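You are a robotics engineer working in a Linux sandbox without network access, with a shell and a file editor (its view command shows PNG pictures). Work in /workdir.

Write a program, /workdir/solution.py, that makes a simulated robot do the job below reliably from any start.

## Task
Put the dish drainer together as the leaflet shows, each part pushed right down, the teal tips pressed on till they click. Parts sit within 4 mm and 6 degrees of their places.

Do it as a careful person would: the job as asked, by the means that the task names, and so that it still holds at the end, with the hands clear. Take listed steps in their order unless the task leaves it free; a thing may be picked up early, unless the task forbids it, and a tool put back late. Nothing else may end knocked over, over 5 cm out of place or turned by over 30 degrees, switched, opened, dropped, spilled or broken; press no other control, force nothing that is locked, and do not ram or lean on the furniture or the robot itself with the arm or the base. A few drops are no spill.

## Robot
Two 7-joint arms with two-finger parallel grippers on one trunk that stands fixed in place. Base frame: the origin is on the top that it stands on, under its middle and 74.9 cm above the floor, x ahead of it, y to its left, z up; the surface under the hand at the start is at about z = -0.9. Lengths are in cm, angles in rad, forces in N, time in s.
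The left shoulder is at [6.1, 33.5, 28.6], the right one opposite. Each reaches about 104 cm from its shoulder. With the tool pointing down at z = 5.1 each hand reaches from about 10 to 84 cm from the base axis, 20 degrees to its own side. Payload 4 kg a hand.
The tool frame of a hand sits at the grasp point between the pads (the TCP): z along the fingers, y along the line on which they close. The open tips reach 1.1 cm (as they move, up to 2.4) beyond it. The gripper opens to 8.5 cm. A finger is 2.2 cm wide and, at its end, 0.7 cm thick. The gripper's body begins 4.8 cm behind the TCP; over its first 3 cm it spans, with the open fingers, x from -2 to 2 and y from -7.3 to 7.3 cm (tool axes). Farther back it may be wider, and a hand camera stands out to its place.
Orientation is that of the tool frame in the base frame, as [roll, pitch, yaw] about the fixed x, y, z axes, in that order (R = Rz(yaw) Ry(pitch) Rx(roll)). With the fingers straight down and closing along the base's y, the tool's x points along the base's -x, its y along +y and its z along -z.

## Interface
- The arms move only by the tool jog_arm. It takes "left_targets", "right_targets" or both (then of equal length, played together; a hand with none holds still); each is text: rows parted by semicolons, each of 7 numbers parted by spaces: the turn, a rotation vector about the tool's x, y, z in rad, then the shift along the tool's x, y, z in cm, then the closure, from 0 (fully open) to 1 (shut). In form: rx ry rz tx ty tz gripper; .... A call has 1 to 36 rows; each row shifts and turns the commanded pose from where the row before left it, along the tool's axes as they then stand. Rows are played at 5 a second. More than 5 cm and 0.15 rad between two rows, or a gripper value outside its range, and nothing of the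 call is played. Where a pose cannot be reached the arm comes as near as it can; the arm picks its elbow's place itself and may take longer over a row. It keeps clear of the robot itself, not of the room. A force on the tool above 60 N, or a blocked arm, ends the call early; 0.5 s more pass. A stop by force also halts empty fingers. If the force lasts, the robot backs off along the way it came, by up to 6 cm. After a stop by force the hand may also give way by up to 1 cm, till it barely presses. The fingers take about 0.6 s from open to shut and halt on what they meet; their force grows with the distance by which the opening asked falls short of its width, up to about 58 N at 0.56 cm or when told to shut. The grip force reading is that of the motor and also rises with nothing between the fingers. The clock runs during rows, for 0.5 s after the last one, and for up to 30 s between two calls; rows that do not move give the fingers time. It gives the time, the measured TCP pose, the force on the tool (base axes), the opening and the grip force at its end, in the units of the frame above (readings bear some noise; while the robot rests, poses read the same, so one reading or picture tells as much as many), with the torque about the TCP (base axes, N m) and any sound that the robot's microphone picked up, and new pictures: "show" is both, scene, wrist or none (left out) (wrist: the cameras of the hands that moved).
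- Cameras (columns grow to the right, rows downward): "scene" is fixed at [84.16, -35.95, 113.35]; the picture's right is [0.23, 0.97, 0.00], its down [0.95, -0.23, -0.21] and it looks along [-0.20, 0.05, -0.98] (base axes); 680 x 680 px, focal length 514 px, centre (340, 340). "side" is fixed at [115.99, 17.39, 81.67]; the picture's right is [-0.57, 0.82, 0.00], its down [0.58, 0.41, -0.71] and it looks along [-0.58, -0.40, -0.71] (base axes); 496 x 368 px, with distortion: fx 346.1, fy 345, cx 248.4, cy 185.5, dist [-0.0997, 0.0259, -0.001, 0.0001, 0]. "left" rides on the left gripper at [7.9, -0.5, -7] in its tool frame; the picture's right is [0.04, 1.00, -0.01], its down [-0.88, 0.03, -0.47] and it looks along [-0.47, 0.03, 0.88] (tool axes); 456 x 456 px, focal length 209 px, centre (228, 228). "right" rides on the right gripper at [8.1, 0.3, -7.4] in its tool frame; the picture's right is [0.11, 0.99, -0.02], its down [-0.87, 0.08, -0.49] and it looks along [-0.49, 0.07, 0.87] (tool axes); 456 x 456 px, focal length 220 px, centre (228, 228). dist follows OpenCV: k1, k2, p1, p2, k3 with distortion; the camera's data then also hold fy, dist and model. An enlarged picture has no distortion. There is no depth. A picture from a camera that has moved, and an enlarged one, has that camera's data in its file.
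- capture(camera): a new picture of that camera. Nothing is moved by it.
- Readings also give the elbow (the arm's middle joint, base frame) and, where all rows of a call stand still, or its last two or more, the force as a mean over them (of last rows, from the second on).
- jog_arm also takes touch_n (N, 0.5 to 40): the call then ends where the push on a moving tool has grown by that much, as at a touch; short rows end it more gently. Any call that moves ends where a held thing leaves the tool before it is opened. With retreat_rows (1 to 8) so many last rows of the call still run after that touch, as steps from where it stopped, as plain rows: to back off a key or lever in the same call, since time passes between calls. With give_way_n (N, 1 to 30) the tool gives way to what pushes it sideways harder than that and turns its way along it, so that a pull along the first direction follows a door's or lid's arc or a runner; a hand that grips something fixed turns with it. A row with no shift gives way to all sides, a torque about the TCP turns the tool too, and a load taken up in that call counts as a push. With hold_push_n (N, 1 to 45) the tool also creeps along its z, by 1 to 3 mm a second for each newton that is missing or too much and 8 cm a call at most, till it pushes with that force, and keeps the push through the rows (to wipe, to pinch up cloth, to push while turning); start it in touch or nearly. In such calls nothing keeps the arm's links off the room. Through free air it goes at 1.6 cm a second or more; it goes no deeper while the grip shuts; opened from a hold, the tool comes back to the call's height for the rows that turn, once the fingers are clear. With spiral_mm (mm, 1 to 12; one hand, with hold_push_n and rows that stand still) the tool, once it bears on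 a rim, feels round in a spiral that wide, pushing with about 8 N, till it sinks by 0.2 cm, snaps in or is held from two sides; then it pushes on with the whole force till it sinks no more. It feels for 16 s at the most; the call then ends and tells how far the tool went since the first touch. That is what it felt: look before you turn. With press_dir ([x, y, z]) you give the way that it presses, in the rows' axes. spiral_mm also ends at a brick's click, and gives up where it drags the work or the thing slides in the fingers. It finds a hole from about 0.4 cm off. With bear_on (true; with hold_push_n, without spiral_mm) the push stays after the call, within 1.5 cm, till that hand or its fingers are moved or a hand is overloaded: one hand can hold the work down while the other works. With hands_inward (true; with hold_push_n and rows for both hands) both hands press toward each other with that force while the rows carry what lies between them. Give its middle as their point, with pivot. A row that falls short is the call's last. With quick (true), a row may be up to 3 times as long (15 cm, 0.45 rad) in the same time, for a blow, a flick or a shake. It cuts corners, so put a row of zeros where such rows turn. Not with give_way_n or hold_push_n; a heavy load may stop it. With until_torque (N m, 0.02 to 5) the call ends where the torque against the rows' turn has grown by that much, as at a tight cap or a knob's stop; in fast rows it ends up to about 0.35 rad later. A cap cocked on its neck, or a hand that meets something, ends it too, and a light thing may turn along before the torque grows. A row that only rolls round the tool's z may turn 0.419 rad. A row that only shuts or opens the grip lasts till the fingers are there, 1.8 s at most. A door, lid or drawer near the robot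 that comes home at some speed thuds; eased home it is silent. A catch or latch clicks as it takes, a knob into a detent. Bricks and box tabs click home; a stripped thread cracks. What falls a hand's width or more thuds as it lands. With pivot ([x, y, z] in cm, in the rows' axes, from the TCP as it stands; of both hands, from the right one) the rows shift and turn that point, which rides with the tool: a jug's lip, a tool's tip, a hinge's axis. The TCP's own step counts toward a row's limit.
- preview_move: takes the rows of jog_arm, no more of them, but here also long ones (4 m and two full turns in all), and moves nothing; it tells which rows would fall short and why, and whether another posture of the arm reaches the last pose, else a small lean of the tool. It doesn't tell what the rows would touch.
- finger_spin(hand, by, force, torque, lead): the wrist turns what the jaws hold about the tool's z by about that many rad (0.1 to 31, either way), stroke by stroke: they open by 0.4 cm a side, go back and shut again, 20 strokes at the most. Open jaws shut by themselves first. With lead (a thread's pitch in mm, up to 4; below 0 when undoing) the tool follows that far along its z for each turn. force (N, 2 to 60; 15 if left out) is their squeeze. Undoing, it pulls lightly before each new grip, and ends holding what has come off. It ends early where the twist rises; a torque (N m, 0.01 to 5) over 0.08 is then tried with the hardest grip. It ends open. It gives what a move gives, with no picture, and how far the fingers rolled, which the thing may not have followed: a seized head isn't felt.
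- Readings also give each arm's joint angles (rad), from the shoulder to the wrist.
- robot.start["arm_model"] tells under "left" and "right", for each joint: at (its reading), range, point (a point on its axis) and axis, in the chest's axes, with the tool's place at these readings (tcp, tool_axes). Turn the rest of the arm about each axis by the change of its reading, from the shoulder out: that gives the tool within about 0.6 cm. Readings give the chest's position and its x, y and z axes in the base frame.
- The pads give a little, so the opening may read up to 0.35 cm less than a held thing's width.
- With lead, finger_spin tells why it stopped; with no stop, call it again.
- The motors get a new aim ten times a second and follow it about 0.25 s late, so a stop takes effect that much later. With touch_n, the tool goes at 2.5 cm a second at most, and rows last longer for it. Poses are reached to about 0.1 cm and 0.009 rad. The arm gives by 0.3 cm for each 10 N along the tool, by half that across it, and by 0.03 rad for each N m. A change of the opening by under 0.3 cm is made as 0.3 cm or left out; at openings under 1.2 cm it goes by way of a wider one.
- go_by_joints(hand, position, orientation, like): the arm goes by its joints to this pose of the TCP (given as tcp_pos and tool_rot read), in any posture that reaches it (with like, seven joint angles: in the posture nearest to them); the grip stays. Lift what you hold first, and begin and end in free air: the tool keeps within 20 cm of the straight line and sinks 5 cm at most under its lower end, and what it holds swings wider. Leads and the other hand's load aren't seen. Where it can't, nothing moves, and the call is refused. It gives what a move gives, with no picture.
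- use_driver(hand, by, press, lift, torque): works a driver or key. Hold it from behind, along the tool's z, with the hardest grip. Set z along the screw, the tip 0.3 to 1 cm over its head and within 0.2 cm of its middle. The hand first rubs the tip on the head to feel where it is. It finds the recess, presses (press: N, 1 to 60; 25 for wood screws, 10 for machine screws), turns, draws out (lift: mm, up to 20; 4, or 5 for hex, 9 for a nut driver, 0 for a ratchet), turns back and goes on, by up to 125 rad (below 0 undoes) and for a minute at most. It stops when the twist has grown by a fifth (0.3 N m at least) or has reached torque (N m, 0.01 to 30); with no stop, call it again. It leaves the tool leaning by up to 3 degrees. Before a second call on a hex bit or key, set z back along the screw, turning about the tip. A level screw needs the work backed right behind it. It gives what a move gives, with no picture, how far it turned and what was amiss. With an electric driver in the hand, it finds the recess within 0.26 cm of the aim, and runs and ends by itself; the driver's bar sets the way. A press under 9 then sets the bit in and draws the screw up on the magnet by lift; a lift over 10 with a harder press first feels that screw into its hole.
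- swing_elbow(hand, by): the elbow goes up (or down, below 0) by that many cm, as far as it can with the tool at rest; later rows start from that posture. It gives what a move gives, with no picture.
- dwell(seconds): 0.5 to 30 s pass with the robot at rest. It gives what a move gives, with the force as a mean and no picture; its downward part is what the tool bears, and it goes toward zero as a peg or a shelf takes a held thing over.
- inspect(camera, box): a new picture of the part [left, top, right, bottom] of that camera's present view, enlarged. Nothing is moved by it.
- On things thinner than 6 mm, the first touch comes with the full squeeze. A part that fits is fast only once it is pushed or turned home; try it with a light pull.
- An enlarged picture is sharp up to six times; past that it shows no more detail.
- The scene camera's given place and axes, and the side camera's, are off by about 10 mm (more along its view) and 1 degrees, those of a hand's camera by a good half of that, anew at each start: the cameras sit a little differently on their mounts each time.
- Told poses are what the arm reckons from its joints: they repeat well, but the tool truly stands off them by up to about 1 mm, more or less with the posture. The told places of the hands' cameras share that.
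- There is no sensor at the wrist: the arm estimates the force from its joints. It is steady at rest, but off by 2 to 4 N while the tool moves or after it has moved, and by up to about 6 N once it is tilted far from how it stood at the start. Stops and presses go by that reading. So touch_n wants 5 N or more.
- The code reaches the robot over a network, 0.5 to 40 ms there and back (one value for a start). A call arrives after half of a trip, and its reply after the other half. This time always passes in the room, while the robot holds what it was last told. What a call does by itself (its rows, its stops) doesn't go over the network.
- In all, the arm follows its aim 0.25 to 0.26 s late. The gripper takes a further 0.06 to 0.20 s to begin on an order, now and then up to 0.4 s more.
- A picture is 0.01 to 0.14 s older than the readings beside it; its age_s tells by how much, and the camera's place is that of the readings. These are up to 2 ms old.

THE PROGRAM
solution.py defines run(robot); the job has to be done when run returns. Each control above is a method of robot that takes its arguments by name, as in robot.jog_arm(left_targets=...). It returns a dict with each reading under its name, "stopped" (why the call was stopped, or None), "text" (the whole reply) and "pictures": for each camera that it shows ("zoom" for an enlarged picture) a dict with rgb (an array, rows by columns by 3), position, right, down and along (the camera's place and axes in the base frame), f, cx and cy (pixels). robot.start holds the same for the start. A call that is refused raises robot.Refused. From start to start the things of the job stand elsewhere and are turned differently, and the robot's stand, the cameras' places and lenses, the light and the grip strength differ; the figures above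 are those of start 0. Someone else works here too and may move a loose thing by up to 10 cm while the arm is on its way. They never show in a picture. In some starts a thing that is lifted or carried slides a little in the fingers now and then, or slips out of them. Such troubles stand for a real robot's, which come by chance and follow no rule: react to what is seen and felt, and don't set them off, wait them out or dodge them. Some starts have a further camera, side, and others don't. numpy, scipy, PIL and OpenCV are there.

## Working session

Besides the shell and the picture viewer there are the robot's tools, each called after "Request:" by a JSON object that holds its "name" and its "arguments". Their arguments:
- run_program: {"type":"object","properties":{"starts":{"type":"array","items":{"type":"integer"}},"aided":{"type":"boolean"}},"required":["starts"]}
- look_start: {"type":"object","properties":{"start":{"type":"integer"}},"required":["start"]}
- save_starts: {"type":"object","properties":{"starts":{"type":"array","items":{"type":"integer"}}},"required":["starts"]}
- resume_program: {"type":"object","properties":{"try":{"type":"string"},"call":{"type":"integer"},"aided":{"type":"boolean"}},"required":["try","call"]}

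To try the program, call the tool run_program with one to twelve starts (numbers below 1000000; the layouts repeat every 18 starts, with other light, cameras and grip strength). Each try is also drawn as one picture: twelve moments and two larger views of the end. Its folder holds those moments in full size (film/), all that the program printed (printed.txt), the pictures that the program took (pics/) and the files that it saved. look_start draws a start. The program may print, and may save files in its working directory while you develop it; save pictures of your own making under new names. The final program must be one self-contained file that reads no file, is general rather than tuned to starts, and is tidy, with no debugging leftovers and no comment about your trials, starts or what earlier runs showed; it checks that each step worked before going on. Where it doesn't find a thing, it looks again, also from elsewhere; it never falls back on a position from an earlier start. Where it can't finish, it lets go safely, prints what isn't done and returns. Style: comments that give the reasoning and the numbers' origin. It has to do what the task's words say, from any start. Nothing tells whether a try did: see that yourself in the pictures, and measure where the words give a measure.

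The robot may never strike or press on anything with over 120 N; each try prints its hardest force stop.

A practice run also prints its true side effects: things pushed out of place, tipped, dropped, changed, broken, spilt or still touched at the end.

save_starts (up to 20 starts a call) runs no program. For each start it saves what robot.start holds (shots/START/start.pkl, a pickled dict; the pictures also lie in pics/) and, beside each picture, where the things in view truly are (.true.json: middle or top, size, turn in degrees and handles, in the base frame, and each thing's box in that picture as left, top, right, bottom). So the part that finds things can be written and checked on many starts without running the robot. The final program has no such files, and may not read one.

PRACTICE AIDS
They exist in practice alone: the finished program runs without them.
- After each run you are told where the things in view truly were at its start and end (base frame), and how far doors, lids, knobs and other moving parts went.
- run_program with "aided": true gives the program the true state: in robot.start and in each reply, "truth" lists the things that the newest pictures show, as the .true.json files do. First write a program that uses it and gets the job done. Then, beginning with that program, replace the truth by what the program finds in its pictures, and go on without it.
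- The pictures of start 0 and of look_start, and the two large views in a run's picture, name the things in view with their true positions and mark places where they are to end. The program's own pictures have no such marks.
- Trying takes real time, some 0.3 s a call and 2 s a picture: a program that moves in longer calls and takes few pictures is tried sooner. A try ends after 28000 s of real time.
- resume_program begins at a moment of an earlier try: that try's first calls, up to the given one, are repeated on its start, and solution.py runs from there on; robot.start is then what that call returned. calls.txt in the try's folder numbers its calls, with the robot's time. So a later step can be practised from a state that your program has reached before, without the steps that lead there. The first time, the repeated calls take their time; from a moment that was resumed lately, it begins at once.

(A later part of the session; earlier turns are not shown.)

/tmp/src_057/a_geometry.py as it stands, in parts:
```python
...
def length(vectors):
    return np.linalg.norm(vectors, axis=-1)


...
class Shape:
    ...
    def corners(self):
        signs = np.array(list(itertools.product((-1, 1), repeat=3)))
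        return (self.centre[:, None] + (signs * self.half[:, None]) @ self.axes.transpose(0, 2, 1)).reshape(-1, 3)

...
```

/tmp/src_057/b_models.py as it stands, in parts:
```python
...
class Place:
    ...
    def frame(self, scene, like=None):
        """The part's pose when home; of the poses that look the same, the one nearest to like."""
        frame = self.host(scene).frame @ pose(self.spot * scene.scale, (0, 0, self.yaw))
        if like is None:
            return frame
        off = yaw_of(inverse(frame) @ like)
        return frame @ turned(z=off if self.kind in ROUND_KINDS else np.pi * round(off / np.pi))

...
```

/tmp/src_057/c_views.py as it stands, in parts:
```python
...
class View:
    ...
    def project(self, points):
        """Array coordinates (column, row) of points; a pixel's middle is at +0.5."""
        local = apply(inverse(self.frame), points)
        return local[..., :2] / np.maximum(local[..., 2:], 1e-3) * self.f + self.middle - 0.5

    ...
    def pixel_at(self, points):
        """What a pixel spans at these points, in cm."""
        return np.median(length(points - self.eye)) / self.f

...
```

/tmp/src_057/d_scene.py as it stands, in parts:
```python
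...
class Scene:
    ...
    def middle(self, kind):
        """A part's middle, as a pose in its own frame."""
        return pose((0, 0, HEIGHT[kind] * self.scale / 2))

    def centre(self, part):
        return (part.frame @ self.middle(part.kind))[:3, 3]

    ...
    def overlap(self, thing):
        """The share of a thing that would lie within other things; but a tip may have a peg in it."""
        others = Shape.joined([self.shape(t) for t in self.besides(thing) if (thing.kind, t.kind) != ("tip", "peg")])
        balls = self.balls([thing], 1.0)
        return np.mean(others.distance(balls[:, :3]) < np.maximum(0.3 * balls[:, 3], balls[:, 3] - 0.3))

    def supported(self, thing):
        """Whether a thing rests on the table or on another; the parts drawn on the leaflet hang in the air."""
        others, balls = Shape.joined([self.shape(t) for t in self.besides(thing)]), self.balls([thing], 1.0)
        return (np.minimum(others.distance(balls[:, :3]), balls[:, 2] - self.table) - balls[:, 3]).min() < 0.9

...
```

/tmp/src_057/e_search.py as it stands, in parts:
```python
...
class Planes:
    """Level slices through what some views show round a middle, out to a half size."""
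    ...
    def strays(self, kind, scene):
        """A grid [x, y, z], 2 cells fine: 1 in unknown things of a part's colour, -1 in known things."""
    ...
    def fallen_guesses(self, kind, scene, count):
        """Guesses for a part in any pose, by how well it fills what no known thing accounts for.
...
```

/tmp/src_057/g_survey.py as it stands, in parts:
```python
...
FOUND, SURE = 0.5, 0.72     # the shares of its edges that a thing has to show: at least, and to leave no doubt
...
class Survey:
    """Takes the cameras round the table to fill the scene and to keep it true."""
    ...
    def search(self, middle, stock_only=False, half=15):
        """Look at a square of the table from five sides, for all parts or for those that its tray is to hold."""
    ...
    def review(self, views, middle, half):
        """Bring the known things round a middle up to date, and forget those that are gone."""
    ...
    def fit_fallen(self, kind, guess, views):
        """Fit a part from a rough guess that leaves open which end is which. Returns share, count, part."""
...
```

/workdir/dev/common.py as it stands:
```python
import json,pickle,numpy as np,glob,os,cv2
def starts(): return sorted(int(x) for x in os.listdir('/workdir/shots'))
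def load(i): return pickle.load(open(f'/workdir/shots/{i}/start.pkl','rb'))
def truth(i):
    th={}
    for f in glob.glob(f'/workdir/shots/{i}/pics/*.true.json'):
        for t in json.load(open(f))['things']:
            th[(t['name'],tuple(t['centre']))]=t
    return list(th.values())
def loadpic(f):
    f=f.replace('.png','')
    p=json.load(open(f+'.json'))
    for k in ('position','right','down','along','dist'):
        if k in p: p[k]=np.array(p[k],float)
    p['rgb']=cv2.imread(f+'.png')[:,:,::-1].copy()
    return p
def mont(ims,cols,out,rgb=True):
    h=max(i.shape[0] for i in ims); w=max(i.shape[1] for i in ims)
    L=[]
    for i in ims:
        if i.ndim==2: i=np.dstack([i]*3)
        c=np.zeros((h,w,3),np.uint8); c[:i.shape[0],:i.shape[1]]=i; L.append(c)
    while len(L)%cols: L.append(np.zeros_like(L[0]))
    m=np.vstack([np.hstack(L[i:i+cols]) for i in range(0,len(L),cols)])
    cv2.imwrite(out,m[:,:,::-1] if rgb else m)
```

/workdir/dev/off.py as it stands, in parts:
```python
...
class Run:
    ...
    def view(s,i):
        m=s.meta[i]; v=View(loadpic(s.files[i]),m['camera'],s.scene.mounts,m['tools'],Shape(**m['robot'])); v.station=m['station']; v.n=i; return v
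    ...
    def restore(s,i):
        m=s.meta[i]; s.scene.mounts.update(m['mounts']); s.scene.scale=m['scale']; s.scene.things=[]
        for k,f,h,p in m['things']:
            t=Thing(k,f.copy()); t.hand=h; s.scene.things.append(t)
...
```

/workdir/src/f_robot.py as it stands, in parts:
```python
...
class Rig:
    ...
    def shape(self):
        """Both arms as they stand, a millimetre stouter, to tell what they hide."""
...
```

```bash
cd /workdir; grep -B7 -A2 "DROPPED" runs/057_start92/dev.txt | cut -c8-170; cd dev; cat > t26.py <<'E'
from off import *
r=Run(sys.argv[1]); n0,cnt=int(sys.argv[2]),int(sys.argv[3]); P=np.array([list(map(float,sys.argv[4:7]))]); ims=[]; best={}
for n in range(n0,n0+cnt):
    r.restore(n); v=r.view(n); c=v.project(P)[0]; d=length(c-np.array(v.rgb.shape[1::-1])/2)
    if d<best.get(v.station,(1e9,))[0]: best[v.station]=(d,v,c)
for d,v,c in best.values():
    half=int(10/v.pixel_at(P))
    im=cv2.getRectSubPix(np.ascontiguousarray(v.rgb.astype(np.uint8)),(2*half,2*half),tuple(map(float,c)))
    ims.append((255*(cv2.resize(im,(300,300),interpolation=cv2.INTER_CUBIC)/255.)**.7).astype(np.uint8))
cv2.imwrite('/tmp/m.png',np.hstack(ims)[...,::-1])
E
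python3 t26.py 057_start104 182 20 52.1 11.5 10.5
```

```text
#471 === PLAN 10 peg left cost 0.0 at [46.257 30.032 -0.27 ] lean 0.00 0.00 open 2.7 [0.   0.   1.15]
#473 pre-grasp 0.99 119 [-0.011  0.051 -0.   ] [-0.     0.001 -0.   ]
#477 pre-grasp 1.0 123 [-0.021 -0.007 -0.   ] [ 0.     0.001 -0.   ]
#480 gripped 1.12 of 1.12 [0.4, -0.6, -1.8] [-0.029 -0.042  0.046]
#483    > jog_arm {} stopped in row 11 (left hand): the held thing left the tool; the commanded pose is now the {'heard': 'thud'}
#483 TROUBLE the left arm stopped in row 11 (left hand): the held thing left the tool; the commanded pose is now the measured one
#484    > jog_arm {}  {'heard': 'thud'}
#484   DROPPED at [47.99  2.74 19.35]
#510 SEARCH [47.997, 2.733] 221 20
#510    guesses peg [0.75 0.75 0.71 0.7  0.69 0.69 0.69 0.69 0.68 0.68]
```

View /tmp/m.png

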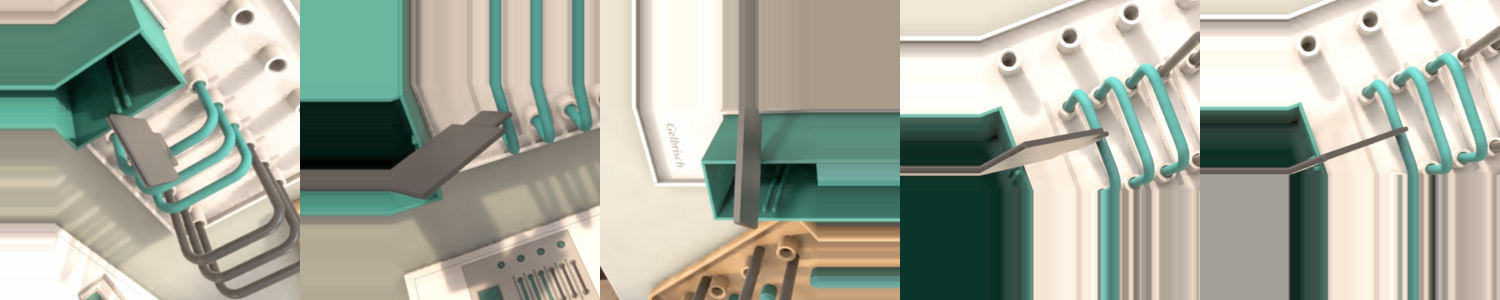

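```bash
cd /workdir; cat src/e_search.py
```

```text
# --------------------------------------------------------------------------
# Finding things from scratch. The views are laid onto level planes, and each
# thing's outline is tried there at every place and yaw. The edge fit above then
# refines the best guesses and tells the true ones from the false.
# --------------------------------------------------------------------------

CELL, DIRECTIONS = 0.2, 16      # the planes' grid (half a wire's radius), and edge directions told apart


class Planes:
    """Level slices through what some views show round a middle, out to a half size."""

    def __init__(self, views, middle, half):
        self.views, self.cache = views, {}
        self.corner = np.asarray(middle[:2], float) - half
        self.size = tuple(int(v) for v in np.broadcast_to(2 * np.asarray(half) / CELL, 2))

    def holds(self, point):
        return (abs((point[:2] - self.corner) / CELL / self.size - 0.5) < 0.5).all()

    def slice(self, feature, height):
        """An array [y, x]: the mean log blue, or how far from dark or teal the least such view is.

        A point inside a dark part looks dark from everywhere, so the last two carve out the parts
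        wherever most of the camera stations see them.
        """
        layers, seen = [], collections.defaultdict(bool)
        for view in self.views:
            lens = np.array([[view.f, 0, view.middle[0] - 0.5], [0, view.f, view.middle[1] - 0.5], [0, 0, 1]])
            plane = np.array([[CELL, 0, self.corner[0]], [0, CELL, self.corner[1]], [0, 0, height], [0, 0, 1]])
            red, green, blue = np.moveaxis(view.log_rgb, 2, 0)
            image = red - green if feature == "teal" else red if feature == "dark" else blue
            layers.append(cv2.warpPerspective(image, lens @ inverse(view.frame)[:3] @ plane, self.size,
                                              flags=cv2.INTER_LINEAR | cv2.WARP_INVERSE_MAP, borderValue=np.nan))
            seen[view.station] |= np.isfinite(layers[-1])
        if feature != "blue":
            return np.where(2 * sum(seen.values()) > len(seen), np.fmax.reduce(layers), np.float32("nan"))
        count = np.isfinite(layers).sum(0)
        return np.where(count > 0, np.nansum(layers, 0) / np.maximum(count, 1), np.nan).astype(np.float32)

    def edge_maps(self, feature, height):
        """For each direction, how clearly the slice rises that way near each second cell (0 to 1)."""
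        key = feature, round(height, 1)
        if key not in self.cache:
            layer = self.slice(*key)
            rise = np.nan_to_num([cv2.Sobel(layer, -1, 1, 0), cv2.Sobel(layer, -1, 0, 1)]) / 4
            size = np.hypot(*rise) + 1e-6
            clear = size ** 2 / (size ** 2 + (0.06 if feature == "blue" else 0.15) ** 2)
            maps = []
            for angle in np.arange(DIRECTIONS, dtype=np.float32) * 2 * np.pi / DIRECTIONS:
                agree = np.maximum((rise[0] * np.cos(angle) + rise[1] * np.sin(angle)) / size - 0.7, 0) / 0.3
                maps.append(cv2.dilate(clear * agree, np.ones((3, 3)))[::2, ::2])
            # Print and grain rise every way; taking off the mean leaves them no credit.
            self.cache[key] = np.array(maps) - np.mean(maps, 0)
        return self.cache[key]

    def guesses(self, feature, points, ways, yaws, count):
        """The best (score, pose) for an outline given as points and the ways in which the slice rises."""
        pad = int(length(points[:, :2]).max() / (2 * CELL)) + 2
        maps = {z: np.pad(self.edge_maps(feature, z), ((0, 0), (pad, pad), (pad, pad))) for z in set(points[:, 2])}
        rows, columns = np.array(maps[points[0, 2]].shape[1:]) - 2 * pad
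        scores = np.zeros((len(yaws), rows, columns), np.float32)
        for i, yaw in enumerate(yaws):
            cells = np.round(apply(turned(z=yaw), points)[:, :2] / (2 * CELL)).astype(int) + pad
            bins = np.round((np.arctan2(ways[:, 1], ways[:, 0]) + yaw) * DIRECTIONS / (2 * np.pi)).astype(int)
            for (x, y), z, direction in zip(cells, points[:, 2], bins % DIRECTIONS):
                scores[i] += maps[z][direction, y:y + rows, x:x + columns]
        best = scores.max(0) / len(points)
        peaks = np.argwhere(best == ndimage.maximum_filter(best, 5))
        peaks = peaks[np.argsort(-best[tuple(peaks.T)])[:count]]
        spots = self.corner + peaks[:, ::-1] * 2 * CELL
        return [(best[y, x], pose((*spot, 0), (0, 0, yaws[scores[:, y, x].argmax()])))
                for (y, x), spot in zip(peaks, spots)]

    def flat_guesses(self, kind, scale, table, yaws=np.arange(0, 2 * np.pi, 0.03), count=1):
        """Guesses for the base or a tray, by the rims and holes that show from above."""
        edges = Edges(SHAPES[kind].at(pose((0, 0, table)), scale), [], 500 * UP, 1.3)
        points = np.c_[edges.place[:, :2], edges.place[:, 2].round(1)]
        found = self.guesses("blue", points, edges.out * edges.sign[:, None], yaws, count)
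        return [(score, raised(frame, table)) for score, frame in found]

    def standing_guesses(self, kind, scale, floor):
        """Guesses for a part that stands upright on a floor, by its cross-sections at a few heights."""
        solid_holder = Shape.of([box((-2.8, -4.5, 0), (2.8, 4.5, HEIGHT["holder"]), TEAL)])
        shape = (solid_holder if kind == "holder" else SHAPES[kind]).at(pose((0, 0, floor)), scale)
        height = HEIGHT[kind] * scale
        levels = floor + (np.array([height / 2]) if kind == "tip" else np.arange(height - 0.4, 2.5, -2.0))
        _, place, tangent, off_face, _ = shape.outline(500 * UP, 0.5)
        ways = unit(np.cross(tangent, UP))
        ways *= np.sign((ways * off_face).sum(1))[:, None]
        points = np.concatenate([np.c_[place[:, :2], np.full(len(place), z)] for z in levels])
        ways = np.tile(ways, (len(levels), 1))
        on_rim = (shape.distance(points - 0.12 * ways) < 0) & (shape.distance(points + 0.3 * ways) > 0.2)
        yaws = [0.0] if kind in ROUND_KINDS else np.arange(0, np.pi, 0.07)
        found = self.guesses("teal" if kind in TEAL_KINDS else "dark", points[on_rim], ways[on_rim], yaws, 40)
        return [raised(frame, floor) for score, frame in found if score > 0.15]

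    def strays(self, kind, scene):
        """A grid [x, y, z], 2 cells fine: 1 in unknown things of a part's colour, -1 in known things."""
        heights = scene.table + np.arange(-1, 36) * 2 * CELL
        teal = np.clip((-0.12 - np.nan_to_num([self.slice("teal", z) for z in heights])) / 0.25, 0, 1)
        if kind in TEAL_KINDS:
            grid = teal
        else:   # Black is what is darker than its surroundings, and not much wider than the part.
            disc = cv2.getStructuringElement(cv2.MORPH_ELLIPSE, (41, 41) if kind == "divider" else (13, 13))
            dark = np.array([self.slice("dark", z) for z in heights])
            dark = np.array([cv2.morphologyEx(layer, cv2.MORPH_BLACKHAT, disc)
                             for layer in np.nan_to_num(dark, nan=np.nanmedian(dark))])
            grid = dark ** 2 / (dark ** 2 + 0.4 ** 2) * (1 - teal)
        grid = ndimage.maximum_filter(grid, (1, 3, 3))[:, ::2, ::2].T.copy()
        origin = np.append(self.corner, heights[0])
        cells = origin + np.moveaxis(np.indices(grid.shape), 0, -1) * 2 * CELL
        for thing in scene.things:
            near = (length(cells - thing.frame[:3, 3]) < (19 if thing.kind in FLAT_KINDS else 12)) & (not thing.hand)
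            near &= cells[..., 2] < scene.shape(thing).corners()[:, 2].max() + 1
            gap = np.concatenate([scene.shape(thing).distance(part) for part in np.array_split(cells[near], 20)])
            halo = -0.1 if thing.kind in FLAT_KINDS else 0.5     # the views carve a known part out too large
            grid[near] = np.minimum(grid[near], np.select([gap < -0.1, gap < halo], [-1, 0], 1))
        grid[..., 0] = -1
        return origin, grid

    def fallen_guesses(self, kind, scene, count):
        """Guesses for a part in any pose, by how well it fills what no known thing accounts for.

        Many poses are thrown at such cells, half of them level, and the best climb uphill at random.
        """
        origin, grid = self.strays(kind, scene)
        seeds = origin + np.argwhere(grid > 0.5) * 2 * CELL
        if not len(seeds):
            return []
        random, throws = np.random.default_rng(0), 200_000
        from_middle = inverse(scene.middle(kind))
        core = random.permutation(SHAPES[kind].at(from_middle, scene.scale).skin(0.8))[:40, :3]

        def placed(turns, middles):
            return core @ turns.as_matrix().transpose(0, 2, 1) + middles[:, None]

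        def fill(turns, middles):
            cells = (placed(turns, middles) - origin) / (2 * CELL)
            filled = ndimage.map_coordinates(grid, cells.T, order=1, cval=-1).mean(0)
            # Views from above leave heights vague; of equal poses the lowest is the likeliest.
            return filled - 0.015 * (middles[:, 2] - scene.table)

        angles = Rotation.from_quat(random.normal(size=(throws, 4))).as_euler("xyz")
        angles[::2, :2] = np.round(angles[::2, :2] / (np.pi / 2)) * np.pi / 2
        turns = Rotation.from_euler("xyz", angles)
        middles = random.choice(seeds, throws) - turns.apply(random.choice(core, throws))
        # The best of each 4 cm square, or one large stain would draw them all.
        order = np.argsort(-fill(turns, middles))[:throws // 10]
        squares = middles[order, :2] // 4 @ [1, 1000]
        best = np.concatenate([order[squares == square][:150:3] for square in np.unique(squares)])
        turns, middles = turns[best], middles[best]
        scores = fill(turns, middles)
        for stride in np.geomspace(1, 0.1, 150):
            new_turns = Rotation.from_rotvec(random.normal(0, 0.2 * stride, middles.shape)) * turns
            new_middles = middles + random.normal(0, 0.6 * stride, middles.shape)
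            new_scores = fill(new_turns, new_middles)
            better = (new_scores > scores)[:, None]
            turns = Rotation.from_quat(np.where(better, new_turns.as_quat(), turns.as_quat()))
            middles, scores = np.where(better, new_middles, middles), np.maximum(scores, new_scores)
        points, chosen, apart = placed(turns, middles), [], 2.5 if kind == "holder" else 1.3
        for i in np.argsort(-scores):
            rivals = [k for k in chosen if length((middles[k] - middles[i])[:2]) < 4]
            if (len(chosen) < count and len(rivals) < (2 if kind == "tip" else 4) and scores[i] > 0.25
                    and all(length(points[i][:, None] - points[k]).min(1).max() > apart for k in rivals)):
                chosen.append(i)
        D("   guesses", kind, scores[chosen].round(2))
        return [pose(middles[i], turns[i].as_matrix()) @ from_middle for i in chosen]
```

```bash
cd /workdir/dev; cat > t27.py <<'E'
from off import *
r=Run('057_start104'); n0=int(sys.argv[1]); mid=np.array([float(sys.argv[2]),float(sys.argv[3]),0])
r.restore(n0+19); sc=r.scene; views=[r.view(i) for i in range(n0,n0+20)]
views=sum([views[i:i+4] for i in range(16,-1,-4)],[])
for i in range(0,20,4):
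    for v in views[i:i+4]: v.shift=views[i].shift
class R: scene=sc
sv=Survey(R); sv.review(views,mid,15); pl=Planes(views,mid,21)
t=time.time(); G=pl.fallen_guesses('divider',sc,40); print(time.time()-t)
for i,g in enumerate(G):
    c=(g@sc.middle('divider'))[:3,3]
    if length(c-[52.1,11.5,10.5])<4:
        f=sv.fit_fallen('divider',g,views); print(i,c,g[2,:3],'->',round(f[0],2),f[1],sc.centre(f[2]),f[2].frame[2,:3],sc.overlap(f[2]),sc.supported(f[2]),sc.shape(f[2]).corners()[:,2].max())
o,grid=pl.strays('divider',sc); i,j=((np.array([52.1,11.5])-o[:2])/.4).astype(int)
im=np.hstack([np.pad(grid[i+k,j-25:j+25].T[::-1],1) for k in (-4,-2,0,2,4)])
cv2.imwrite('/tmp/m.png',cv2.resize(((im+1)*127).astype(np.uint8),None,fx=5,fy=5,interpolation=0))
E
python3 t27.py 182 52.037 15.987 | cut -c1-250
```

```text
   guesses divider [0.79 0.78 0.78 0.76 0.74 0.74 0.74 0.74 0.71 0.71 0.71 0.71 0.71 0.71 0.71 0.7  0.7  0.7  0.69 0.69 0.69 0.68 0.68 0.66 0.66 0.66 0.65 0.64 0.63 0.63 0.62 0.62 0.62 0.6  0.6  0.6  0.6  0.6  0.58
 0.58]
3.7807350158691406
```

View /tmp/m.png

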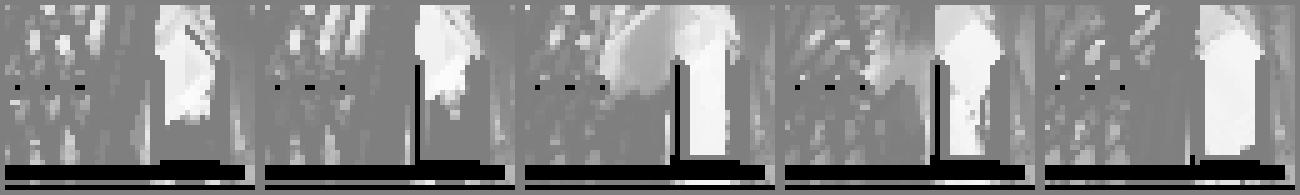

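```bash
cd /workdir/dev; cat > t28.py <<'E'
import glob,re,collections,numpy as np
C=collections.defaultdict(list)
for r in sorted(glob.glob('/workdir/runs/*')):
    n=int(r.split('/')[-1][:3])
    if n<14: continue
    try: L=open(r+'/dev.txt').read().split('\n')
    except: continue
    kind=None; base=None
    for i,l in enumerate(L):
        m=re.search(r'=== PLAN (\d+) (.*?) (left|right)',l)
        if m: kind=m.group(2); idx=int(m.group(1))
        m=re.search(r' base \[(.*?)\]',l)
        if m: base=np.array(m.group(1).split(),float)
        m=re.search(r'DROPPED at \[(.*?)\]',l)
        if m:
            p=np.array(m.group(1).split(),float); rest='\n'.join(L[i:])
            ok=any(int(k)>idx for k in re.findall(r'=== PLAN (\d+)',rest) if int(k)<16) or (idx>=15 and rest.count('CHECK')>10)
            nat='practice drop' not in '\n'.join(L[i-4:i])
            d=np.hypot(*(p-base)[:2]) if base is not None else -1
            f=re.search(r'(FOUND|confirm) '+kind+r' (\S+) \d+ \[(.*?)\] up \[(.*?)\]',rest)
            C[kind].append((r.split('/')[-1],nat,ok,round(d),f and (f.group(2),round(float(f.group(3).split()[2]),1),round(float(f.group(4).split()[2]),2))))
for k,v in C.items():
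    print(k,'natural',sum(x[1] for x in v),'ok',sum(x[1] and x[2] for x in v),'over base',sum(x[1] and 0<=x[3]<17 for x in v),'| practice',sum(not x[1] for x in v),'ok',sum(not x[1] and x[2] for x in v), '| natural failures',[(x[0],x[3]) for x in v if x[1] and not x[2]])
for x in C['divider']+C['holder']: print(x)
E
python3 t28.py; grep -n "DROP_P\|practice" hooks.py | cut -c1-220
```

```text
low hoop natural 1 ok 1 over base 1 | practice 6 ok 6 | natural failures []
tall hoop natural 7 ok 7 over base 3 | practice 3 ok 3 | natural failures []
peg natural 7 ok 6 over base 5 | practice 9 ok 9 | natural failures [('057_start92', 6)]
tip natural 5 ok 5 over base 2 | practice 8 ok 5 | natural failures []
holder natural 4 ok 4 over base 1 | practice 2 ok 2 | natural failures []
divider natural 12 ok 6 over base 4 | practice 1 ok 1 | natural failures [('023_start43', 10), ('029_start43', -1), ('029_start43', -1), ('031_start43', 10), ('031_start43', 8), ('057_start104', 10)]
('015_start7', False, True, 31, ('0.71', 8.3, -0.81))
('015_start9', True, True, 38, ('0.83', 0.2, 1.0))
('023_start43', True, False, 10, ('0.65', 1.5, -0.03))
('029_start43', True, False, -1, ('0.98', -0.5, -0.0))
('029_start43', True, False, -1, ('0.66', 1.8, 0.01))
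('031_start43', True, False, 10, ('0.78', 8.5, 0.99))
('031_start43', True, False, 8, ('0.97', -0.4, 0.0))
('042_start64', True, True, 40, ('0.92', 0.1, 1.0))
('044_start77', True, True, 27, ('0.8', 0.5, 0.08))
('044_start77', True, True, 46, ('0.97', -0.6, -0.0))
('044_start77', True, True, 46, ('0.95', -0.7, -0.01))
('057_start104', True, False, 10, None)
('057_start95', True, True, 39, ('0.91', -0.3, 1.0))
('015_start7', False, True, 12, ('0.76', 2.8, 0.0))
('015_start9', False, True, 24, ('0.94', 0.0, 1.0))
('015_start9', True, True, 30, ('0.98', 0.0, 1.0))
('018_start25', True, True, 33, ('0.96', -0.1, 1.0))
('018_start28', True, True, 11, ('0.98', 1.0, 1.0))
('044_start77', True, True, 37, ('0.99', -0.3, 1.0))
34:# drop practice: only when aided
44:        raise Trouble('practice drop')
51:    place.tried=1; _drop['now']=_rng.uniform()<DROP_P.get(place.kind,1)
74:DROP_P={'low hoop':.15,'tall hoop':.15}
```

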